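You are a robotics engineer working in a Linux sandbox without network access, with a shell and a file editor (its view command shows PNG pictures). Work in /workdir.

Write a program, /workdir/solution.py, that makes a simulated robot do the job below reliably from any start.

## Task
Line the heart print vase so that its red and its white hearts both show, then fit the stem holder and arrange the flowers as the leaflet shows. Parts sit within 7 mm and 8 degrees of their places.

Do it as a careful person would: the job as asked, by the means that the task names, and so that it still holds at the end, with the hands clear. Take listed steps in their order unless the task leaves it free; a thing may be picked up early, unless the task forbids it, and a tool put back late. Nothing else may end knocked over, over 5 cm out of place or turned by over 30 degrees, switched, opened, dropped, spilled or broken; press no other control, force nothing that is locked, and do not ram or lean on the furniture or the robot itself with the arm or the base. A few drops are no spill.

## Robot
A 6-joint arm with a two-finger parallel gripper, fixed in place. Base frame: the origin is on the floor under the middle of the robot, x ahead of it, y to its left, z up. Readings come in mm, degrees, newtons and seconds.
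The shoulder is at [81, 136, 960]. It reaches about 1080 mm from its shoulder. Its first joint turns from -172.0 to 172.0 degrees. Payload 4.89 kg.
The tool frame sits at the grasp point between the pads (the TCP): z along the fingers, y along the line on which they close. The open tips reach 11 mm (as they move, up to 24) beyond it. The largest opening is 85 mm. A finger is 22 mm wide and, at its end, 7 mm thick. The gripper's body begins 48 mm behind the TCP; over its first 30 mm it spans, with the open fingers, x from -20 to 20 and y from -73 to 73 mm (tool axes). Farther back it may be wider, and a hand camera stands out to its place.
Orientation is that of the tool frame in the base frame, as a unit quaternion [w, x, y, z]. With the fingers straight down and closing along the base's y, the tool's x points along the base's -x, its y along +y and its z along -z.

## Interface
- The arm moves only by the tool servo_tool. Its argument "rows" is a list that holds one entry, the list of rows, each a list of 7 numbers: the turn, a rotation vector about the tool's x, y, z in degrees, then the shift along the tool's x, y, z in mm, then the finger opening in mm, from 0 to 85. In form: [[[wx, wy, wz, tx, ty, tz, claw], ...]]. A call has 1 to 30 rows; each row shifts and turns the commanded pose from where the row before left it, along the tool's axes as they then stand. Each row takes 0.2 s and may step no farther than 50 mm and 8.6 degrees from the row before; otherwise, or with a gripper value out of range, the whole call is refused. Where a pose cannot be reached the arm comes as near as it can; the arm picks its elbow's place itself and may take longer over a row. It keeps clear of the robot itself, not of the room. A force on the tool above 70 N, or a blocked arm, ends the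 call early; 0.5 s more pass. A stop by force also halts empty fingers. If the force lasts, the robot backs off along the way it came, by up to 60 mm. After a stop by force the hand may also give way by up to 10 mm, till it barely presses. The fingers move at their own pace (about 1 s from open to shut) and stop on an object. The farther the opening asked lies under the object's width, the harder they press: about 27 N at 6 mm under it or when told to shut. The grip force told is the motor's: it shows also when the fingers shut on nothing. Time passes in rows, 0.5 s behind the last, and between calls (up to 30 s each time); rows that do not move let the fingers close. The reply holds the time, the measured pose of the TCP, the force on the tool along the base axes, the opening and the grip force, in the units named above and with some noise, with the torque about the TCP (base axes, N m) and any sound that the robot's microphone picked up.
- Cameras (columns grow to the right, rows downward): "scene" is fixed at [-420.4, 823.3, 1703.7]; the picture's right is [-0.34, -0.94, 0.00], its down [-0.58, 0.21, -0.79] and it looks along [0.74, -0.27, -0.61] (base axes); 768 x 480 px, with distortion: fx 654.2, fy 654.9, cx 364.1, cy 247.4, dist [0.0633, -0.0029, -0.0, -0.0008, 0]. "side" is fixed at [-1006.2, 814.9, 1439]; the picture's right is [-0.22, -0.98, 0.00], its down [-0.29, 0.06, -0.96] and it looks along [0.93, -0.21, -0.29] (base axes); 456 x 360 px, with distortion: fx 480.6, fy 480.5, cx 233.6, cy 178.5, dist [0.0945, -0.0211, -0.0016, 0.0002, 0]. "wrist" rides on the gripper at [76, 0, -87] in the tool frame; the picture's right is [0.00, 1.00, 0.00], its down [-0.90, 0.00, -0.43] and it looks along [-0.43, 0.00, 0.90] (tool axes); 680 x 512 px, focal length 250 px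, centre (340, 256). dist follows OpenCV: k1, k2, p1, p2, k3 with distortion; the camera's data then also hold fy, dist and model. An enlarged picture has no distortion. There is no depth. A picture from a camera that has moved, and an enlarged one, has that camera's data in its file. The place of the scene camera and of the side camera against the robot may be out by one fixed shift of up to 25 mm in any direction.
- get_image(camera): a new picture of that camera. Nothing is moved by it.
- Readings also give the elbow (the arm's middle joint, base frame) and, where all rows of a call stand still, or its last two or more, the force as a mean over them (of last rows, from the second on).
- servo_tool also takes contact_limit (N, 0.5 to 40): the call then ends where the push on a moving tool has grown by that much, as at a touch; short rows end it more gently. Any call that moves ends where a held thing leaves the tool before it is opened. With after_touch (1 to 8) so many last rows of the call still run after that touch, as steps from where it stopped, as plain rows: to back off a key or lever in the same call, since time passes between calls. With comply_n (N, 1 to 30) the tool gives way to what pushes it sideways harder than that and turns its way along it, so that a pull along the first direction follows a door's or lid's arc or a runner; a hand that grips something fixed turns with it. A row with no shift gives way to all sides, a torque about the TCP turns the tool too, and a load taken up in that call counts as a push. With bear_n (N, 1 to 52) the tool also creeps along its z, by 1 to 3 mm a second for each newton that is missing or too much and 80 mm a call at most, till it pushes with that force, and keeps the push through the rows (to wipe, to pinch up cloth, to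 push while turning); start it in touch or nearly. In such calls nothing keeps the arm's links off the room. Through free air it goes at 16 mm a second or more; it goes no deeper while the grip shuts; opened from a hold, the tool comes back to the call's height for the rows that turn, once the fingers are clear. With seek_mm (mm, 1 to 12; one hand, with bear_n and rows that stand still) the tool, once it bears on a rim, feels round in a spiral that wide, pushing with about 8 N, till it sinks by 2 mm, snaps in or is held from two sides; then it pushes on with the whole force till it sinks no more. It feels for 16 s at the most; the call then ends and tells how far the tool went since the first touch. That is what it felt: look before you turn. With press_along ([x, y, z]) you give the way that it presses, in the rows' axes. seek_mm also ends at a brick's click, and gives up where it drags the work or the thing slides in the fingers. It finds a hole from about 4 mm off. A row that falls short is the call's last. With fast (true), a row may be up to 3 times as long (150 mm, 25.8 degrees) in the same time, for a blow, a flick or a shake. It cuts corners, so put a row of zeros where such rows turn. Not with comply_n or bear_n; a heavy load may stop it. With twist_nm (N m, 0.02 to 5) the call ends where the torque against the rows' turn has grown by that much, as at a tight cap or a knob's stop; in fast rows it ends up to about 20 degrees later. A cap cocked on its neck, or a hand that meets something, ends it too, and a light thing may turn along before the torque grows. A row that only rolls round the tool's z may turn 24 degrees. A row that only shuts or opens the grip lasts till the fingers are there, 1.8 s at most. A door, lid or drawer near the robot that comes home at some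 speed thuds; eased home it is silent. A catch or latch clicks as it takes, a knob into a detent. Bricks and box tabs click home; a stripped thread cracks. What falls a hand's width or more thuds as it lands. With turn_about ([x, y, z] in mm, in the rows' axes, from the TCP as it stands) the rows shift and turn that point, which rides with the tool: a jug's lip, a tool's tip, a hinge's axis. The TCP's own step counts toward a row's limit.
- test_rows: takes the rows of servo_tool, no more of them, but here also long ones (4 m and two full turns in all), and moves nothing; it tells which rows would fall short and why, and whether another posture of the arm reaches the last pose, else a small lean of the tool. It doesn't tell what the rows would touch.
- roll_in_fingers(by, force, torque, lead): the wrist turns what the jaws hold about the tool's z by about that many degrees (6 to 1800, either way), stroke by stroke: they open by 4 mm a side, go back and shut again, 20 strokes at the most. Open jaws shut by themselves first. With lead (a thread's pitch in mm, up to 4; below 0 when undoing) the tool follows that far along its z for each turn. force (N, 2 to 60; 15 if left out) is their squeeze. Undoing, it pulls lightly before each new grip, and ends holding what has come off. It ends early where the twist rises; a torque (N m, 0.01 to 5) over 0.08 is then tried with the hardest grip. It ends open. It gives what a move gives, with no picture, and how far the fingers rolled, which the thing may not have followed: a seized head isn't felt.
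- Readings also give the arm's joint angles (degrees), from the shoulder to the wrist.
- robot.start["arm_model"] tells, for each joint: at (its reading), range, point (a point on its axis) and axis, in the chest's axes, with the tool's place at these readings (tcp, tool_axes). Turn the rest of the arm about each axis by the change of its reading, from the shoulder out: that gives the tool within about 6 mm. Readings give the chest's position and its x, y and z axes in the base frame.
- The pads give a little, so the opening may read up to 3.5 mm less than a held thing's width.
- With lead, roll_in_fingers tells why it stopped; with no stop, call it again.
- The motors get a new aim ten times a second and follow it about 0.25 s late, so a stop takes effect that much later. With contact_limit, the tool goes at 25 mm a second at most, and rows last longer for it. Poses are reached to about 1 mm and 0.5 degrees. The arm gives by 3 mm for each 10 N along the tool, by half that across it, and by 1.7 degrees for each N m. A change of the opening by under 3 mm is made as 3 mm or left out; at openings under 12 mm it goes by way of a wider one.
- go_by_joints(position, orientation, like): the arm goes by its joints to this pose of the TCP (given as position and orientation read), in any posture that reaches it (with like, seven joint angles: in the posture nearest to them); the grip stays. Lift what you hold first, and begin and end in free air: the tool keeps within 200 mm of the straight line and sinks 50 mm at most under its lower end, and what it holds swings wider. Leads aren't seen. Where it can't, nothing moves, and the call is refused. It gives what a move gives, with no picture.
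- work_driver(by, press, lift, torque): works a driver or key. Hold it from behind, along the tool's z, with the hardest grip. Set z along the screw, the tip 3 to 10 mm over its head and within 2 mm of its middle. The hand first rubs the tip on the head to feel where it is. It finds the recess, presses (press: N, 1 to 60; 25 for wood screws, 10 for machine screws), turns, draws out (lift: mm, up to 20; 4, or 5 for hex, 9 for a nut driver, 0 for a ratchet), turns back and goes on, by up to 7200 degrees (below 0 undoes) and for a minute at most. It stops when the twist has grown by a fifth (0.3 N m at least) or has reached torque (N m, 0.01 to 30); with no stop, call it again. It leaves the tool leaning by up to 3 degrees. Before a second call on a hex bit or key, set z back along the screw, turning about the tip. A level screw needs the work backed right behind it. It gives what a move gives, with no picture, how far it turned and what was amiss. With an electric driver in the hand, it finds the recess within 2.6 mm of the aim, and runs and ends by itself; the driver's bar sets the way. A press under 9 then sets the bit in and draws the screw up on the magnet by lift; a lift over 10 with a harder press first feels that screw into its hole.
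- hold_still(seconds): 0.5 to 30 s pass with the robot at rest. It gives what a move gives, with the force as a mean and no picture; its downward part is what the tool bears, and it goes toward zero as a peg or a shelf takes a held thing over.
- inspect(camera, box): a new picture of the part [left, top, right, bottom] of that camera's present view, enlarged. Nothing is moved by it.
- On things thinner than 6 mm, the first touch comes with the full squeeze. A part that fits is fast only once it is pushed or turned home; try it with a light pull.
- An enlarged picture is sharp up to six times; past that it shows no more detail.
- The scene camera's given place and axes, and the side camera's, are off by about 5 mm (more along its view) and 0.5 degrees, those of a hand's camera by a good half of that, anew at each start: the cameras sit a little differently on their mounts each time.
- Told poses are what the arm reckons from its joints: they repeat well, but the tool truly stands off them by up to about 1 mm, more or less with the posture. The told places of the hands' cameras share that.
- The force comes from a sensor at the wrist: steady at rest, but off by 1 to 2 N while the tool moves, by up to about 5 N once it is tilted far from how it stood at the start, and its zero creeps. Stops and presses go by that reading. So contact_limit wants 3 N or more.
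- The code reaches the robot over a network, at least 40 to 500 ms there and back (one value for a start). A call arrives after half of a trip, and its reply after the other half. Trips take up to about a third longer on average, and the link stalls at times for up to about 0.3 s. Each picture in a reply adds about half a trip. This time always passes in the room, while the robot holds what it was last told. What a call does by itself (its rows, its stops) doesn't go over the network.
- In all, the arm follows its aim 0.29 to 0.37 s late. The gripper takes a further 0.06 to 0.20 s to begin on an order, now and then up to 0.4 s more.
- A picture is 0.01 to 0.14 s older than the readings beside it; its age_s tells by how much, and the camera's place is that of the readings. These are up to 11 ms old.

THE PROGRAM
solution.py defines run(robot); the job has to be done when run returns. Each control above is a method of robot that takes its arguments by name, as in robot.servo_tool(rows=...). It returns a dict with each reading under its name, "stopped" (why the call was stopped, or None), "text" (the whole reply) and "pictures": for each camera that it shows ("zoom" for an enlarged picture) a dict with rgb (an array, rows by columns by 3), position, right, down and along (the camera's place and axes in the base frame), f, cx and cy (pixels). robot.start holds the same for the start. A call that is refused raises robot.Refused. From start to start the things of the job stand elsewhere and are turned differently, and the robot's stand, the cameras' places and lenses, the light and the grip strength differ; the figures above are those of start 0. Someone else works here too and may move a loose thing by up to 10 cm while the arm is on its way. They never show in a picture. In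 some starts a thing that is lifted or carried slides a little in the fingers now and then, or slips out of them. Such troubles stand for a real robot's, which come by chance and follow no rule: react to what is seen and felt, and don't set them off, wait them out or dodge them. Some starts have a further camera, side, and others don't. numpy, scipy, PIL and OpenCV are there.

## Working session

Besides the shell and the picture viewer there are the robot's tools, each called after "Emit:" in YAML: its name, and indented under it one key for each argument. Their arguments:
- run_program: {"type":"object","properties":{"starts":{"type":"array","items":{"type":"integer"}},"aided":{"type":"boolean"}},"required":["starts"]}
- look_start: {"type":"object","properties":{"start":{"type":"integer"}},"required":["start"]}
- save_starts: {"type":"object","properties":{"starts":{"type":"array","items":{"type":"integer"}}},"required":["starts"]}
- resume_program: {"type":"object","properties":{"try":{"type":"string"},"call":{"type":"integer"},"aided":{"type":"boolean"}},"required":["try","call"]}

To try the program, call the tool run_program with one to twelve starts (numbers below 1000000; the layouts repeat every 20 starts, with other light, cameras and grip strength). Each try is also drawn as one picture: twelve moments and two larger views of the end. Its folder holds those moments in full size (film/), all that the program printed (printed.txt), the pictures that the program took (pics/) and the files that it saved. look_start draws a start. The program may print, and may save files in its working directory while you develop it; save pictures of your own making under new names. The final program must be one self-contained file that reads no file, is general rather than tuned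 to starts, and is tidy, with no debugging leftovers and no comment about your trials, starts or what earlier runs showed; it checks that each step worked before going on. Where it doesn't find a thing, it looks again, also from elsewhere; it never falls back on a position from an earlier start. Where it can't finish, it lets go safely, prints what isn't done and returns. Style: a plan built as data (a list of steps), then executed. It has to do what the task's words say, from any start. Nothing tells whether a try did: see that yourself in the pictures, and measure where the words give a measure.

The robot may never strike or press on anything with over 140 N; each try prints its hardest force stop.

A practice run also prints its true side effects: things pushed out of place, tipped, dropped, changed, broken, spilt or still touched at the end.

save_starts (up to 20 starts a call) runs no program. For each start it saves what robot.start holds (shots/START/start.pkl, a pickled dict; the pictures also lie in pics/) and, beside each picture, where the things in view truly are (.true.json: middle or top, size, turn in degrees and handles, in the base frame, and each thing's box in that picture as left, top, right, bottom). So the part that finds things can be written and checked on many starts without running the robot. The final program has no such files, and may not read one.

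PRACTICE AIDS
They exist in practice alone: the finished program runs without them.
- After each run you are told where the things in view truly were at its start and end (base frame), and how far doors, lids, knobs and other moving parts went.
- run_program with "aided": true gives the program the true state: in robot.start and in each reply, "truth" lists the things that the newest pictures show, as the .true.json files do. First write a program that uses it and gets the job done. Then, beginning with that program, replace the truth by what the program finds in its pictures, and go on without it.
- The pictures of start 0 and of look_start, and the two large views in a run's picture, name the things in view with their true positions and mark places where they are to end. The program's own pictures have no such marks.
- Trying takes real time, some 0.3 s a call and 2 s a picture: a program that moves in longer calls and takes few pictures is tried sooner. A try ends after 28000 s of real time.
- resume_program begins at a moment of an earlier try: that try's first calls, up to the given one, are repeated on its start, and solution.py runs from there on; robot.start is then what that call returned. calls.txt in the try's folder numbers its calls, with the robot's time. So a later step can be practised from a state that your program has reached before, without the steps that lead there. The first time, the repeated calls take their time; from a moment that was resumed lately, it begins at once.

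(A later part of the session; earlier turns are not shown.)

```bash
cd /workdir && ls && wc -l src/* && cat build.sh && cat src/a_base.py
```

```text
build.sh
dev
pics
resume.sh
runs
shots
solution.py
src
start0
v
  108 src/a_base.py
  171 src/b_view.py
  109 src/c_parts.py
  193 src/d_stems.py
  254 src/e_arm.py
  703 src/f_job.py
 1538 total
#!/bin/bash
# build.sh [dev]: joins the sources into solution.py
cd /workdir
python3 - "$@" <<'P'
import glob,sys
s='\n\n\n'.join(open(f).read().strip('\n') for f in sorted(glob.glob('src/*.py')))+'\n'
for extra in sys.argv[1:]: s+=open(f'dev/{extra}.py').read()
compile(s,'solution.py','exec'); open('solution.py','w').write(s); print(len(s.splitlines()),'lines')
P
"""Lines the heart print vase, fits the stem holder and arranges the flowers.

Everything is measured with the hand camera. Lengths are in mm, angles in degrees.
A pose is a pair (position, 3x3 axes) in the base frame unless it is said to be in
the hand.
"""
import contextlib
import copy
import itertools
from dataclasses import dataclass
from functools import partial

import cv2
import numpy as np
from scipy import ndimage
from scipy.optimize import least_squares, linear_sum_assignment
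from scipy.spatial.transform import Rotation

UP = np.array([0.0, 0.0, 1.0])
LEVEL = np.eye(3)

# ---------------------------------------------------------------- the kit

TABLE, TABLE_BEARING = 760.0, 50.0
BOARD_HEIGHT, BLOCK_HEIGHT, BLOCK_FLOOR = 8.0, 40.0, 3.0
VASE_RADIUS, VASE_BORE, VASE_HEIGHT, VASE_FLOOR = 42.5, 39.5, 145.0, 12.0
LIP_RADIUS, LIP_HEIGHT = 41.5, 145.8
LINER_RADIUS, LINER_HEIGHT = 37.4, 126.0
# The holder's origin is the middle of its flange's top face.
FLANGE_RADIUS, FLANGE_THICK, SHOULDER_THICK, HOLDER_DEPTH = 46.0, 6.0, 6.0, 36.0
KNOB_RADIUS, KNOB_HEIGHT, KNOB_MOUTH = 11.0, 19.3, 4.0
HOLE_RING, HOLE_LEAN, HOLE_DEPTH, MIDDLE_DEPTH = 26.3, 18.0, 33.0, 38.0
MOUTH_RING, HOLE_MOUTH = 27.2, 4.5
ENGAGED = 9.0   # a stem whose tip is this deep is in its hole


# ---------------------------------------------------------------- geometry

def unit(v):
    v = np.asarray(v, float)
    return v / np.linalg.norm(v, axis=-1, keepdims=True)


def heading(angle):
    a = np.radians(angle)
    return np.stack([np.cos(a), np.sin(a), 0.0 * a], -1)


def bearing(v):
    return np.degrees(np.arctan2(v[1], v[0]))


def wrap(angle, period=360.0):
    return (angle + period / 2) % period - period / 2


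def turn(vector):
    return Rotation.from_rotvec(vector, degrees=True).as_matrix()


def turn_of(axes):
    return Rotation.from_matrix(axes).as_rotvec(degrees=True)


def angle_between(a, b):
    return np.degrees(np.arccos(np.clip(unit(a) @ unit(b), -1, 1)))


def frame(z, x):
    """Axes with the given z, and with x as near to the given one as can be."""
    z = unit(z)
    x = unit(x - z * (z @ x))
    return np.column_stack([x, np.cross(z, x), z])


def leaning(azimuth, tilt, axis=UP):
    """Tool axes that point down `axis`, tilted towards `azimuth`, the camera below."""
    ahead = frame(axis, heading(azimuth))[:, 0]
    t = np.radians(tilt)
    return frame(ahead * np.sin(t) - axis * np.cos(t), -ahead * np.cos(t) - axis * np.sin(t))


def compose(a, b):
    return a[0] + a[1] @ b[0], a[1] @ b[1]


def invert(a):
    return -a[1].T @ a[0], a[1].T


def shifted(pose, by):
    return pose[0] + by, pose[1]


def placed(pose, points):
    return pose[0] + np.asarray(points) @ pose[1].T


def between(a, b, shares):
    """Positions and axes along the straight way from pose a to pose b."""
    shares = np.asarray(shares)[:, None]
    return a[0] + shares * (b[0] - a[0]), turn(shares * turn_of(b[1] @ a[1].T)) @ a[1]


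def circle(radius, z=0.0, count=48):
    return radius * heading(np.arange(count) * 360.0 / count) + z * UP
```

```bash
cd /workdir && cat src/b_view.py
```

```text
# ---------------------------------------------------------------- pictures

class View:
    """A picture of the hand camera, with its mounting error taken out."""

    def __init__(self, picture, mount, tool):
        axes = np.column_stack([picture["right"], picture["down"], picture["along"]])
        self.told = np.array(picture["position"], float), Rotation.from_matrix(axes).as_matrix()
        self.tool = tool
        self.f = picture["f"]
        self.centre = np.array([picture["cx"], picture["cy"]]) - 0.5
        self.rgb = cv2.GaussianBlur(np.asarray(picture["rgb"], np.float32), (0, 0), 0.7)
        self.remount(mount)

    def remount(self, mount):
        self.eye, self.axes = compose(self.told, mount)

    def tinted(self, colour):
        """The same view, showing only how much each pixel looks like a colour."""
        other = copy.copy(self)
        other.rgb = np.dstack([50 + 50 * likeness(self.rgb, colour)] * 3)
        return other

    def project(self, points):
        local = (points - self.eye) @ self.axes
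        return self.centre + self.f * local[..., :2] / np.maximum(local[..., 2:], 1.0)

    def scale(self, point):
        """Pixels for each mm at a point."""
        return self.f / ((point - self.eye) @ self.axes[:, 2])

    def inside(self, pixels):
        height, width = self.rgb.shape[:2]
        return np.all((pixels > 1) & (pixels < [width - 2, height - 2]), axis=-1)

    def sample(self, pixels, image=None):
        image = self.rgb if image is None else image
        flat = pixels.reshape(-1, pixels.shape[-2], 2).astype(np.float32)
        out = cv2.remap(image, flat, None, cv2.INTER_LINEAR, borderMode=cv2.BORDER_REPLICATE)
        return out.reshape(pixels.shape[:-1] + image.shape[2:])


class Grid:
    """A square of level ground round a point, in which things are searched for."""

    def __init__(self, middle, half, step):
        self.step = step
        ticks = np.arange(-half, half + step / 2, step)
        x, y = np.meshgrid(middle[0] + ticks, middle[1] + ticks)
        self.points = np.stack([x, y, 0 * x], -1)

    def flatten(self, view, z, image=None):
        """The picture laid out on the plane at height z, and where it covers that plane."""
        pixels = view.project(self.points + z * UP)
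        return view.sample(pixels, image), view.inside(pixels)

    def ring_sum(self, field, radius, width, waves):
        """Mean of a complex field round a ring, weighted by exp(-i waves angle)."""
        size = int((radius + 3 * width) / self.step)
        y, x = np.mgrid[-size:size + 1, -size:size + 1] * self.step
        kernel = np.exp(-0.5 * ((np.hypot(x, y) - radius) / width) ** 2)
        kernel = kernel / kernel.sum() * np.exp(-1j * waves * np.arctan2(y, x))

        def correlate(a, b):
            return cv2.filter2D(np.float32(a), -1, np.float32(b), borderType=cv2.BORDER_CONSTANT)

        return (correlate(field.real, kernel.real) - correlate(field.imag, kernel.imag)
                + 1j * (correlate(field.real, kernel.imag) + correlate(field.imag, kernel.real)))

    def peaks(self, score, count, apart):
        """The best separate cells, as (row and column, ground point)."""
        tops = np.argwhere((score == ndimage.maximum_filter(score, int(2 * apart / self.step) | 1))
                           & (score > 0))
        order = np.argsort(-score[tuple(tops.T)])[:count]
        return [(tuple(tops[i]), self.points[tuple(tops[i])]) for i in order]


def rim_score(grid, view, z, radius):
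    """How well edges follow a level circle of this radius and height, about each cell."""
    flat, seen = grid.flatten(view, z)
    flat = np.log(flat + 25)
    slope = cv2.Sobel(flat, -1, 1, 0) + 1j * cv2.Sobel(flat, -1, 0, 1)
    field = (slope ** 2).mean(-1) * seen
    field /= np.abs(field) + 0.05
    return grid.ring_sum(field, radius, max(1.2, grid.step), 2).real


def outline(view, pose, cloud, count):
    """Points and tangents along the outline of a convex body, in the body's frame."""
    pixels = view.project(placed(pose, cloud))
    order = cv2.convexHull(pixels.astype(np.float32), returnPoints=False)[:, 0]
    order = np.append(order, order[0])
    along = np.append(0, np.cumsum(np.linalg.norm(np.diff(pixels[order], axis=0), axis=1)))
    stations = np.linspace(0, along[-1], count, endpoint=False)
    side = np.searchsorted(along, stations, "right") - 1
    sides = cloud[order[side + 1]] - cloud[order[side]]
    share = (stations - along[side]) / (along[side + 1] - along[side])
    return cloud[order[side]] + share[:, None] * sides, unit(sides)


def ring_edge(radius, centre, count):
    points = circle(radius, 0, count)
    return points + centre, unit(np.cross(UP, points))


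def join_edges(edges):
    return tuple(np.concatenate(column) for column in zip(*edges))


def match_edges(view, pose, edges, reach):
    """For each model point the nearest clear edge across it, within `reach` mm.

    Gives the points, the edges' pixels, the normals, and which points found an edge.
    """
    points, tangents = edges
    pixels = view.project(placed(pose, points))
    keep = view.inside(pixels)
    points, pixels = points[keep], pixels[keep]
    if len(points) == 0:
        return points, pixels, pixels, np.zeros(0, bool)
    along = unit(view.project(placed(pose, points + 0.2 * tangents[keep])) - pixels)
    normals = along[:, ::-1] * [1, -1]
    span = max(2.5, reach * view.scale(placed(pose, points.mean(0))))
    steps = np.arange(-span - 1, span + 1.01, 0.5)
    line = pixels[:, None] + steps[:, None] * normals[:, None]
    profile = np.log(sum(view.sample(line + k * along[:, None]) for k in (-1.2, 0, 1.2)) / 3 + 30)
    strength = np.linalg.norm(profile[:, 4:] - profile[:, :-4], axis=-1)
    steps = steps[2:-2]
    middle = strength[:, 1:-1]
    crest = (middle >= strength[:, :-2]) & (middle > strength[:, 2:]) & (middle > 0.035)
    worth = crest * np.minimum(middle, 0.2) * np.exp(-(steps[1:-1] / span) ** 2)
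    rows, best = np.arange(len(points)), worth.argmax(1) + 1
    a, b, c = (strength[rows, best + k] for k in (-1, 0, 1))
    offset = steps[best] + 0.25 * np.clip((a - c) / np.minimum(a - 2 * b + c, -1e-6), -1, 1)
    return points, pixels + offset[:, None] * normals, normals, worth.max(1) > 0


def misfit(view, pose, match):
    """Distances in mm between matched edges and the model."""
    points, pixels, normals, found = match
    points = placed(pose, points)
    return (((view.project(points) - pixels) * normals).sum(1) / view.scale(points))[found]


def moved(pose, delta):
    return pose[0] + delta[:3], turn(delta[3:]) @ pose[1]


def fit(views, model, pose, slack, reaches=(4, 2.5, 1.5, 1, 0.7)):
    """Fits a model's edges to pictures.

    `slack` is how far the pose may be expected to be off: three shifts, three turns.
    Gives the pose and the share of the model's points that lie on an edge.
    """
    slack, delta = np.asarray(slack, float), np.zeros(6)
    for reach in reaches:
        now = moved(pose, delta * slack)
        matches = [match_edges(v, now, model(v, now), reach) for v in views]

        def residuals(d):
            trial = moved(pose, d * slack)
            gaps = np.concatenate([misfit(v, trial, m) for v, m in zip(views, matches)])
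            return np.append(np.sign(gaps) * np.sqrt(np.log1p((4 * gaps / reach) ** 2)), d)

        delta = least_squares(residuals, delta, max_nfev=12).x
    pose = moved(pose, delta * slack)
    good = sum((np.abs(misfit(v, pose, m)) < max(0.4, 0.8 / v.scale(pose[0]))).sum()
               for v, m in zip(views, matches))
    return pose, good / max(60, sum(len(m[0]) for m in matches))
```

```bash
cd /workdir && cat src/c_parts.py src/d_stems.py
```

```text
# ---------------------------------------------------------------- vase, liner and holder

def vase_edges(view, pose):
    """The vase's origin is the middle of its rim."""
    return join_edges([ring_edge(VASE_RADIUS, 0 * UP, 90), ring_edge(VASE_BORE, 0 * UP, 90)])


def lip_centre(view, rim):
    """The middle of the vase's rim from the dark line on its near lip, and how clear that line is."""
    middles = Grid(rim, 6, 0.2).points + (TABLE + LIP_HEIGHT) * UP
    rays = heading(bearing(view.eye - rim) + np.arange(-84, 85, 3))
    grey = np.log(view.rgb.mean(2) + 20)
    inner, line, outer = (view.sample(view.project(middles[..., None, :] + radius * rays), grey)
                          for radius in LIP_RADIUS + np.array([-1.5, 0, 1.5]))
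    darker = (np.clip(np.minimum(inner, outer) - line, -0.1, 0.4)
              + 0.25 * np.clip(inner + outer - 2 * line, -0.1, 0.8))
    score = ndimage.gaussian_filter(darker.mean(-1), 1)
    best = np.unravel_index(score.argmax(), score.shape)
    return np.append(middles[best][:2], TABLE + VASE_HEIGHT), score[best]


def heart_print(view, rims):
    """The share of small red specks on a vase whose rim would have its middle at each point."""
    r, g, b = np.moveaxis(view.rgb + 4, -1, 0)
    size = int(15 * view.scale(np.reshape(rims, (-1, 3)).mean(0))) | 1
    specks = ramp(cv2.morphologyEx((r - 1.3 * np.maximum(g, b)) / (r + 30), cv2.MORPH_TOPHAT,
                                   np.ones((size, size), np.uint8)), 0.08, 0.2)
    specks = cv2.blur(specks, (size, size))
    spots = [view.project(rims + point) for z in (-130, -100, -70) for point in circle(20, z, 5)]
    return np.mean([np.minimum(view.sample(spot, specks), 0.3) * view.inside(spot) for spot in spots], 0)


def vase_guesses(grid, views, z, count):
    rim = sum(rim_score(grid, v, z, VASE_RADIUS - 1.5) for v in views)
    hearts = np.mean([heart_print(v, grid.points + z * UP) for v in views], 0)
    return [(point + z * UP, LEVEL) for _, point in grid.peaks(rim * hearts ** 2, count, 25)]


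def liner_outline(view, pose, width=2 * LINER_RADIUS):
    """The liner's origin is the middle of its upper rim; a grip narrows it along its y."""
    cloud = np.vstack([circle(LINER_RADIUS, 0, 90), circle(LINER_RADIUS, -LINER_HEIGHT, 90)])
    return outline(view, pose, cloud * [1, width / (2 * LINER_RADIUS), 1], 160)


def liner_edges(view, pose, width=2 * LINER_RADIUS):
    rim, tangents = ring_edge(LINER_RADIUS, 0 * UP, 60)
    return join_edges([liner_outline(view, pose, width),
                       (rim * [1, width / (2 * LINER_RADIUS), 1], tangents)])


def holder_edges(view, pose):
    flange = np.vstack([circle(FLANGE_RADIUS - inset, z, 72)
                        for inset, z in ((2, 0), (0.6, -0.6), (0, -2), (0, -FLANGE_THICK))])
    mouths = join_edges([ring_edge(HOLE_MOUTH, centre, 16) for centre in circle(MOUTH_RING, 0, 8)])
    knob = np.vstack([circle(KNOB_RADIUS + 1, 0, 24), circle(KNOB_RADIUS + 1, KNOB_HEIGHT, 24)])
    cover = cv2.convexHull(view.project(placed(pose, knob)).astype(np.float32))
    clear = np.array([cv2.pointPolygonTest(cover, tuple(pixel), False) < 0
                      for pixel in view.project(placed(pose, mouths[0]))])
    return join_edges([(mouths[0][clear], mouths[1][clear]), outline(view, pose, flange, 72),
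                       ring_edge(KNOB_MOUTH, KNOB_HEIGHT * UP, 16)])


def hole_pattern(grid, view, z):
    """Strength and phase of a ring of eight dark holes about each cell."""
    grey = view.rgb.mean(2)
    size = int(13 * view.scale(grid.points.mean((0, 1)) + z * UP)) | 1
    around = cv2.morphologyEx(grey, cv2.MORPH_CLOSE,
                              cv2.getStructuringElement(cv2.MORPH_ELLIPSE, (size, size)))
    dark, seen = grid.flatten(view, z, np.minimum((around - grey) / (around + 20), 0.3))
    return grid.ring_sum(dark * seen + 0j, HOLE_RING, 2.5, 8)


def holder_guesses(grid, views, z, count):
    holes = sum(hole_pattern(grid, v, z) for v in views)
    rim = sum(rim_score(grid, v, z - 2, FLANGE_RADIUS) for v in views)
    score = np.abs(holes) * ndimage.maximum_filter(np.maximum(rim, 0), int(4 / grid.step) | 1)
    return [(point + z * UP, turn(UP * -np.degrees(np.angle(holes[cell])) / 8))
            for cell, point in grid.peaks(score, count, 30)]


def rim_guesses(grid, views, z, radius, count):
    score = sum(rim_score(grid, v, z, radius) for v in views)
    return [(point + z * UP, LEVEL) for _, point in grid.peaks(score, count, 25)]


def calibrate(views, holder):
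    """The camera's mounting error and the holder's pose, from several views of the holder."""
    apart = [fit([v], holder_edges, holder_guesses(Grid(holder[0], 70, 0.7), [v], holder[0][2], 1)[0],
                 (5, 5, 5, 1, 1, 5))[0] for v in views]
    matches = []
    for view, pose in zip(views, apart):
        steps = np.round(turn_of(holder[1] @ pose[1].T)[2] / 45)
        pose = pose[0], pose[1] @ turn(45 * steps * UP)
        matches.append(match_edges(view, pose, holder_edges(view, pose), 0.7))

    def unpack(x):
        return (x[:3], turn(x[3:6])), (holder[0] + x[6:9], turn(x[9] * UP) @ holder[1])

    def residuals(x):
        mount, pose = unpack(x)
        for view in views:
            view.remount(mount)
        gaps = np.concatenate([misfit(v, pose, m) for v, m in zip(views, matches)])
        return np.concatenate([0.1 * gaps / 0.4, x[:3] / 3, x[3:6] / 0.3, [x[8] / 3]])

    best = least_squares(residuals, np.zeros(10), loss="soft_l1")
    return *unpack(best.x), np.median(np.abs(residuals(best.x)[:-7])) * 4


# ---------------------------------------------------------------- flowers and heart pick

@dataclass(frozen=True)
class Kind:
    name: str
    colour: str
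    length: float       # from the stem's tip to the top of the head
    neck: float         # from the tip to where the head's colour begins
    collar: float       # the radius there
    head: float         # half the head's width
    squeeze: float      # the opening that holds it
    hold: float = 12.0  # how far below its top it is held
    stem_colour: str = "green"

    @property
    def bare(self):
        return self.length - 58


ROSE = Kind("red rose", "red", 169.0, 137.7, 10.3, 19.0, 24.0)
PINK_BUD = Kind("pink rosebud", "pink", 135.0, 107.5, 8.5, 15.5, 20.0)
WHITE_BUD = Kind("white rosebud", "white", 135.0, 107.5, 8.5, 15.5, 20.0)
HEART = Kind("heart pick", "red", 201.0, 160.5, 4.0, 25.0, 44.0, 15.0, "pale")
BUNCH = [HEART] + 2 * [WHITE_BUD] + 2 * [PINK_BUD] + 4 * [ROSE]
BLOCK_HOLES = np.array([[x, y, 0.0] for y in (-62, 0, 62) for x in (-75, 0, 75)])


def ramp(value, low, high):
    return np.clip((value - low) / (high - low), 0, 1)


def greenness(rgb):
    r, g, b = np.moveaxis(rgb + 4, -1, 0)
    return 1 - np.maximum(r, b) / g


def likeness(rgb, colour):
    """How much each pixel looks like a colour, from 0 to 1."""
    r, g, b = np.moveaxis(rgb + 4, -1, 0)
    if colour == "green":
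        return ramp(greenness(rgb), 0.08, 0.22)
    if colour == "red":
        return ramp(g / r, 0.42, 0.3)
    if colour == "pink":
        return ramp(g / r, 0.3, 0.4) * ramp(r * b / g ** 2, 1.15, 1.35)
    low, high = np.minimum(np.minimum(r, g), b), np.maximum(np.maximum(r, g), b)
    if colour == "white":
        return ramp(low / high, 0.6, 0.75)
    return ramp(low, 20, 120)


def head_points(kind):
    """Points well inside the head; a stem's origin is its tip, and z runs up the stem."""
    if kind is HEART:
        return np.array([[0, 0, kind.length - drop] for drop in (12, 18, 24, 30)], float)
    return np.vstack([circle(7, kind.length - drop, 3) for drop in (11, 22)])


def head_colour(view, pose, kind):
    """A white head takes on the hue of what lights it, so it is told by not being red or pink."""
    rgb = view.sample(view.project(placed(pose, head_points(kind))))
    shares = {"red": likeness(rgb, "red").mean(), "pink": likeness(rgb, "pink").mean(), "white": 0.3}
    return max(shares, key=shares.get)


def standing_scores(grid, views):
    """For each kind, how much it seems to stand upright in the block at each cell."""
    floor = TABLE + BLOCK_FLOOR

    def swept(view, colour, points):
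        image = likeness(view.rgb, colour)
        return np.mean([view.sample(view.project(grid.points + point), image)
                        * view.inside(view.project(grid.points + point)) for point in points], 0)

    bare = [z * UP for z in TABLE + BLOCK_HEIGHT + np.arange(3, 50, 9)]
    stem = np.mean([swept(v, "green", bare) for v in views], 0)
    scores = {}
    for kind in set(BUNCH):
        heads = [swept(v, kind.colour, head_points(kind) + floor * UP) for v in views]
        scores[kind] = np.min(heads, 0) ** 2 if kind is HEART else stem * np.mean(heads, 0)
    return scores


def find_block(grid, views, kinds=None, yaws=range(-90, 90, 2)):
    """The block's pose at its holes' floor, the kinds in its holes, and each hole's score.

    `kinds` maps the numbers of the filled holes to their kinds, where these are known.
    """
    scores = {kind: cv2.blur(cv2.dilate(np.float32(score), np.ones((3, 3))), (3, 3))
              for kind, score in standing_scores(grid, views).items()}
    anything = np.max(list(scores.values()), 0)
    maps = ({hole: scores[kind] for hole, kind in kinds.items()} if kinds
            else dict.fromkeys(range(len(BLOCK_HOLES)), anything))

    def from_middle(score, offset):
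        shift = np.column_stack([np.eye(2), -offset[:2] / grid.step])
        return cv2.warpAffine(score, shift, score.shape[::-1])

    def best_at(yaw):
        offsets = BLOCK_HOLES @ turn(yaw * UP).T
        total = sum(from_middle(score, offsets[hole]) for hole, score in maps.items())
        return total.max(), yaw, np.unravel_index(total.argmax(), total.shape)

    _, yaw, cell = max(map(best_at, yaws), key=lambda found: found[0])
    pose = grid.points[cell] + (TABLE + BLOCK_FLOOR) * UP, turn(yaw * UP)
    table = np.array([[from_middle(scores[kind], offset)[cell] for kind in BUNCH]
                      for offset in BLOCK_HOLES @ pose[1].T])
    if not kinds:
        kinds = {hole: BUNCH[i] for hole, i in zip(*linear_sum_assignment(-table))}
    return pose, kinds, {hole: table[hole, BUNCH.index(kind)] for hole, kind in kinds.items()}


def heart_body():
    """The puffed heart on top of its stick."""
    u = np.radians(np.arange(-80, 130, 7))
    lobe = np.column_stack([10.6 + 13.6 * np.cos(u) + 2.5 * np.sin(u), 0 * u, 1 + 15.4 * np.sin(u)])
    rim = np.vstack([lobe, lobe * [-1, 1, 1], [[0, 0, -27.8]]])
    return np.vstack([rim * np.cos(w) + [0, 7.9 * np.sin(w), HEART.length - 17.5]
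                      for w in np.radians(np.arange(-75, 76, 15))])


def heart_edges(view, pose):
    points, tangents = outline(view, pose, heart_body(), 90)
    out = np.abs(points[:, 0])
    keep = (out > 14) | ((out > 4) & (points[:, 2] < HEART.length - 25))
    return points[keep], tangents[keep]


def trace(view, stem, kind, end, swing):
    """Follows a stem from its neck to where it ends in the picture.

    `end` is how far from the tip it should end, `swing` how far that end may be off.
    Gives the end and the neck, both on the plane through the supposed stem that faces
    the camera, and the share of the stem that was seen.
    """
    tip, axis = stem[0], stem[1][:, 2]
    side = unit(np.cross(axis, view.eye - tip))
    step, last = 0.25, kind.bare if kind.stem_colour == "green" else end + 60
    along = np.arange(end - 1.7 * swing - 5, last, step)
    across = np.arange(-swing - 12, swing + 12.01, step)
    rgb = view.sample(view.project(tip + along[:, None, None] * axis + across[:, None] * side))
    strip = likeness(rgb, kind.stem_colour)
    if kind.stem_colour == "green":     # light from warm surroundings dulls the green
        green = greenness(rgb)
        beside = np.percentile(green, 70, axis=1, keepdims=True)
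        strip = np.maximum(strip, ramp(green, -0.15, -0.03) * ramp(green - beside, 0.1, 0.22))
    core = ndimage.uniform_filter1d(strip, 15, axis=1)
    ridge = core - 0.5 * (np.roll(core, 16, 1) + np.roll(core, -16, 1))

    def columns(at_end, at_head, rows):
        share = (along[rows] - end) / (kind.length - kind.hold - end)
        offsets = np.multiply.outer(at_end, 1 - share) + np.multiply.outer(at_head, share)
        return np.clip(np.round((offsets - across[0]) / step).astype(int), 0, len(across) - 1)

    at_end, at_head = np.meshgrid(np.arange(-swing, swing + 0.1, step), np.arange(-5, 5.1, step))
    rows = np.flatnonzero(along > end + 3)[::5]
    score = ridge[rows, columns(at_end, at_head, rows)].mean(-1)
    best = np.unravel_index(ndimage.gaussian_filter(score, 1).argmax(), score.shape)
    at_end, at_head = at_end[best], at_head[best]

    rows = np.arange(len(along))
    line = columns(at_end, at_head, rows)
    middle = ndimage.uniform_filter1d(strip, 7, axis=1)[rows, line]
    level = np.percentile(middle[along > end], 75 if kind.stem_colour == "green" else 30)
    on = np.minimum(middle, level) * (ridge[rows, line] > 0.05 * level)
    gain = on - 0.5 * level
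    first = np.cumsum(np.where((gain < 0) & (along > end + swing + 4), 0.05 * gain, gain)).argmin()
    seen = float(np.mean(on[first:] > max(0.5 * level, 0.2))) * (0 < first < len(along) - 80)
    head = tip + (kind.length - kind.hold) * axis + at_head * side
    return tip + along[first] * axis + across[line[first]] * side, head, seen


def ray_to_plane(view, point, origin, normal):
    ray = point - view.eye
    return view.eye + ray * ((origin - view.eye) @ normal) / (ray @ normal)


def ray_to_sphere(view, point, centre, radius):
    """The far point where the line of sight through `point` meets a sphere."""
    ray = unit(point - view.eye)
    nearest = view.eye + ray * ((centre - view.eye) @ ray)
    return nearest + ray * np.sqrt(max(radius ** 2 - np.sum((nearest - centre) ** 2), 0))


def neck_shift(view, tip, axis, kind):
    """How much farther up a supposed stem than expected its colour gives way to the head's."""
    side, sight = unit(np.cross(axis, view.eye - tip)), unit(view.eye - tip - kind.neck * axis)
    hidden = kind.collar * (sight @ axis) / np.linalg.norm(np.cross(sight, axis))
    shifts = np.arange(-18, 18, 0.2)
    points = tip + (kind.neck - hidden + shifts)[:, None] * axis
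    rgb = view.sample(view.project(points[:, None] + np.linspace(-1.2, 1.2, 9)[:, None] * side)).mean(1)
    hue = np.clip(np.log((rgb[:, 1] + 4) / (rgb[:, 0] + 4)), -0.7, 0.7)
    return shifts[ndimage.gaussian_filter1d(hue, 4, order=1).argmin()]
```

```bash
cd /workdir && cat src/e_arm.py
```

```text
# ---------------------------------------------------------------- the arm

class Trouble(Exception):
    """Something did not go as it should; the step may be tried again."""


class Slipped(Trouble):
    """The held thing has left the fingers."""


def apart(a, b):
    """About how far the hand and its load move between two poses."""
    return np.linalg.norm(a[0] - b[0]) + 100 * np.linalg.norm(a[1] - b[1])


def finger_reach(opening):
    """How far the finger tips stand beyond the tool's origin."""
    return np.interp(opening, [20, 40, 60, 75, 85], [24, 23, 20, 15.5, 11])


def hand_boxes(opening):
    """Fingers, body, wrist and camera as boxes in the hand, for y >= 0: low and high corners."""
    tip, y = finger_reach(opening), opening / 2
    return np.array([
        [(-11, y, tip - 38), (11, y + 8, tip)],
        [(-14, y, tip - 52), (14, y + 22, tip - 37)],
        [(-20, -70, -65), (20, y / 2 + 48, tip - 46)],
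        [(-20, -70, -92), (20, 68, -52)],
        [(-38, -70, -170), (38, 42, -98)],
        [(-60, -70, -300), (60, 60, -170)],
        [(-55, -70, -123), (-30, 14, -81)],
        [(64, -70, -118), (100, 14, -82)],
        [(36, -70, -128), (70, 7, -100)]], np.float32).transpose(1, 0, 2)


NO_BALLS = np.zeros((0, 4))


def balls(points, radius):
    points = np.reshape(points, (-1, 3))
    return np.column_stack([points, np.full(len(points), radius)])


def balls_at(pose, shape):
    return np.column_stack([placed(pose, shape[:, :3]), shape[:, 3]])


def tube_balls(radius, height):
    """A cylinder that hangs from its origin."""
    return np.vstack([balls(circle(radius - 7, z, 16), 8) for z in (-6, 6 - height)]
                     + [balls(circle(radius / 2.2, -7, 6), 8)]
                     + [balls(z * UP, radius) for z in np.arange(-radius, radius - height, -25)])


def holder_balls():
    return np.vstack([balls(circle(41, -4, 16), 6), balls(circle(22, -7, 8), 8),
                      balls(circle(27, 8 - HOLDER_DEPTH, 12), 9), balls(9 * UP, 13)])


def stem_balls(kind):
    stick = balls(np.arange(2, kind.length - 30, 9)[:, None] * UP, 2.5)
    if kind is HEART:
        lobes = [[x, 0, kind.length - drop]
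                 for x, drop in ((15, 12), (-15, 12), (0, 15), (8, 24), (-8, 24), (0, 33))]
        return np.vstack([stick, balls(lobes, 10)])
    return np.vstack([stick, balls((kind.length - kind.head + 3) * UP, kind.head),
                      balls((kind.length - 30) * UP, 11)])


def room(positions, axes, opening, obstacles, held=NO_BALLS):
    """For each pose of the tool, the least distance from the hand and its load to the obstacles."""
    near = np.linalg.norm(obstacles[:, None, :3] - positions[::3], axis=-1).min(1) < 360
    obstacles = obstacles[near]
    local = np.float32((obstacles[:, :3] - positions[:, None]) @ axes)[:, :, None]
    to_load = np.linalg.norm(local - np.float32(held[:, :3]), axis=-1) - held[:, 3]
    local[..., 1] = np.abs(local[..., 1])
    low, high = hand_boxes(opening)
    outside = np.maximum(low - local, local - high)
    to_hand = np.linalg.norm(np.maximum(outside, 0), axis=-1) + np.minimum(outside.max(-1), 0)
    gaps = np.concatenate([to_hand, to_load], -1).min(-1) - obstacles[:, 3]
    return gaps.min(-1, initial=100.0)


def lowest(positions, axes, opening, held=NO_BALLS):
    """For each pose of the tool, the height of the lowest point of the hand and its load."""
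    low, high = hand_boxes(opening)
    up = axes[:, 2]
    hand = np.minimum(up[:, None, ::2] * low[:, ::2], up[:, None, ::2] * high[:, ::2]).sum(-1)
    hand -= np.abs(up[:, 1:2]) * high[:, 1]
    load = up @ held[:, :3].T - held[:, 3]
    return positions[:, 2] + np.hstack([hand, load]).min(1)


class Arm:
    """Straight moves, the grip and the hand camera."""

    def __init__(self, robot):
        self.robot = robot
        self.opening = 85.0
        self.mount = np.zeros(3), LEVEL
        self.read(robot.start)
        picture = robot.get_image(camera="wrist")["pictures"]["wrist"]
        self.lens = View(picture, self.mount, self.pose)
        self.camera = compose(invert(self.pose), self.lens.told)
        model = robot.start["arm_model"]
        point, axis = np.array(model["point"], float), np.array(model["axis"], float)
        self.shoulder = point[0] + robot.start["chest position"]
        self.side_step = (point[6] - point[0]) @ axis[1]
        self.wrist_length = abs((point[6] - point[4]) @ axis[5])
        self.tool_length = abs((model["tcp"] - point[5]) @ axis[6])
        self.length = sum(np.linalg.norm(np.cross(point[b] - point[a], axis[1]))
                          for a, b in ((1, 3), (3, 4)))

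    def read(self, reply):
        w, x, y, z = reply["orientation"]
        self.pose = np.array(reply["position"], float), Rotation.from_quat([x, y, z, w]).as_matrix()
        self.gap, self.force = reply["finger_gap"], np.array(reply["force"], float)

    def spare_reach(self, positions, axes):
        """How much farther the arm could stretch at each pose; below zero where it can't go."""
        wrist = positions - self.tool_length * axes[..., 2] - self.shoulder
        out = np.maximum(np.hypot(wrist[..., 0], wrist[..., 1]), self.side_step + 1)
        side = heading(90 + np.degrees(np.arctan2(wrist[..., 1], wrist[..., 0])
                                       - np.arcsin(self.side_step / out)))
        link = unit(np.cross(axes[..., 2], side))
        stretch = np.linalg.norm(wrist - self.side_step * side - self.wrist_length * link, axis=-1)
        sound = (np.abs((axes[..., 2] * side).sum(-1)) < 0.95) & ((axes[..., 0] * link).sum(-1) < 0.97)
        return np.where(sound, self.length - stretch, -100.0)

    def send(self, rows, **options):
        """Runs rows, and tells whether they ended at a touch."""
        for first in range(0, len(rows), 30):
            batch = [[*map(float, row), float(self.opening)] for row in rows[first:first + 30]]
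            reply = self.robot.servo_tool(rows=[batch], **options)
            self.read(reply)
            stopped = reply["stopped"]
            if stopped and "left the tool" in stopped:
                raise Slipped("it slipped out of the fingers")
            if stopped and options:
                return True
            if stopped or any(name.startswith("out of reach") for name in reply):
                raise Trouble(f"the arm did not get there ({stopped or 'out of reach'})")
        return False

    def move(self, *poses, step=40.0, **options):
        rows, at = [], self.pose
        for pose in poses:
            count = int(max(np.linalg.norm(pose[0] - at[0]) / step,
                            np.linalg.norm(turn_of(pose[1] @ at[1].T)) / 7)) + 1
            for after in zip(*between(at, pose, np.arange(1, count + 1) / count)):
                shift, axes = compose(invert(at), after)
                rows.append([*turn_of(axes), *shift])
                at = after
        return self.send(rows, **options)

    def shift(self, by, **options):
        return self.move(shifted(self.pose, by), **options)

    def feel(self, by, force=3.0, step=4.0):
        """Shifts gently, and tells whether something was touched on the way."""
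        return self.shift(by, step=step, contact_limit=force)

    def settle(self, pose, point=(0, 0, 0)):
        """Goes to a pose so that a point of the hand ends as near to its place as can be."""
        for _ in range(2):
            if np.linalg.norm(turn_of(pose[1] @ self.pose[1].T)) > 0.7:
                self.move(pose, step=20)
        for near in (0.6, 0.7, 0.8, 1.0):
            error = placed(pose, point) - placed(self.pose, point)
            if np.linalg.norm(error) < near:
                break
            self.shift(error, step=20)

    def grip(self, opening):
        self.opening = min(opening, 85.0)
        for _ in range(3):
            with contextlib.suppress(Slipped):
                self.send([np.zeros(6)] * 3)
                return

    def eye_pose(self, tool):
        return compose(compose(tool, self.camera), self.mount)

    def look(self, points):
        """An enlarged picture of the part of the hand camera's view that holds the points."""
        self.lens.eye, self.lens.axes = self.eye_pose(self.pose)
        whole = np.array(self.lens.rgb.shape[1::-1])
        pixels = np.clip(self.lens.project(points), 0, whole)
        low, high = pixels.min(0), pixels.max(0)
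        size = whole * np.clip(((high - low) / whole).max(), 1 / 6, 1)
        corner = np.clip((low + high - size) / 2, 0, whole - size)
        box = [int(round(edge)) for edge in (*corner, *(corner + size))]
        picture = self.robot.inspect(camera="wrist", box=box)["pictures"]["zoom"]
        return View(picture, self.mount, self.pose)

    def viewpoint(self, target, azimuth, tilt, distance, aside):
        """The tool's pose from which the camera has the target well clear of the fingers."""
        axes = leaning(azimuth, tilt)
        sight = unit(axes @ self.camera[1] @ [aside, -0.12, 1])
        return target - distance * sight - axes @ self.camera[0], axes

    def route(self, goal, obstacles, held):
        """Poses to pass on a short, clear way to the goal, found by growing ways from both ends."""
        def leeway(way):
            return np.minimum(room(*way, self.opening, obstacles, held),
                              lowest(*way, self.opening, held) - TABLE - BLOCK_HEIGHT)

        def clear(a, b):
            way = between(a, b, np.linspace(0, 1, int(apart(a, b) / 9) + 2))
            needed = np.min([np.minimum(margin, gap - 1 + 0.2 * np.linalg.norm(way[0] - end, axis=1))
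                             for end, gap in zip(ends[0], gaps)], 0)
            return (self.spare_reach(*way).min() >= least_reach
                    and all((leeway((way[0][k::-step], way[1][k::-step])) >= needed[k::-step]).all()
                            for k, step in ((-1, 5), (-1, 1))))

        def wander(pose, other):
            out = heading(bearing(pose[0]))
            spread = random.choice((15, 35, 70))
            axes = between(pose, other, [random.choice((0, 0, 0.3, 1))])[1][0]
            return (pose[0] + spread * (random.normal(size=3) + 0.5 * UP),
                    turn(np.cross(out, UP) * random.choice((0, 0, spread / 4))) @ axes)

        def shortened(way):
            way = [way[0]] + [pose for a, b in itertools.pairwise(way)
                              for pose in zip(*between(a, b, [0.25, 0.5, 0.75, 1]))]
            kept, at = [way[0]], 0
            while at < len(way) - 1:
                at = next((k for k in range(len(way) - 1, at + 1, -1) if clear(way[at], way[k])), at + 1)
                kept.append(way[at])
            return kept

        start, random = self.pose, np.random.default_rng(0)
        ends = between(start, goal, [0, 1])
        gaps, least_reach = leeway(ends), min(8.0, self.spare_reach(*ends).min() - 1)
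        trees, found = ([[start]], [[goal]]), []
        for count in range(3000):
            margin = max(5.0, 18 - count / 60) if not found else margin
            if count == 0 and clear(start, goal):
                return [goal]
            mine, theirs = trees[count % 2], trees[1 - count % 2]
            way = mine[random.integers(len(mine))]
            pose = wander(way[-1], theirs[0][0])
            if not (clear(pose, pose) and clear(way[-1], pose)):
                continue
            mine.append(way + [pose])
            other = min(theirs, key=lambda w: apart(w[-1], pose))
            if clear(pose, other[-1]):
                whole = mine[-1] + other[::-1]
                found.append(shortened(whole[::-1] if count % 2 else whole))
            if len(found) == 4:
                break
        if not found:
            raise Trouble("no clear way was found")
        return min(found, key=lambda way: sum(apart(a, b) for a, b in itertools.pairwise(way)))[1:]
```

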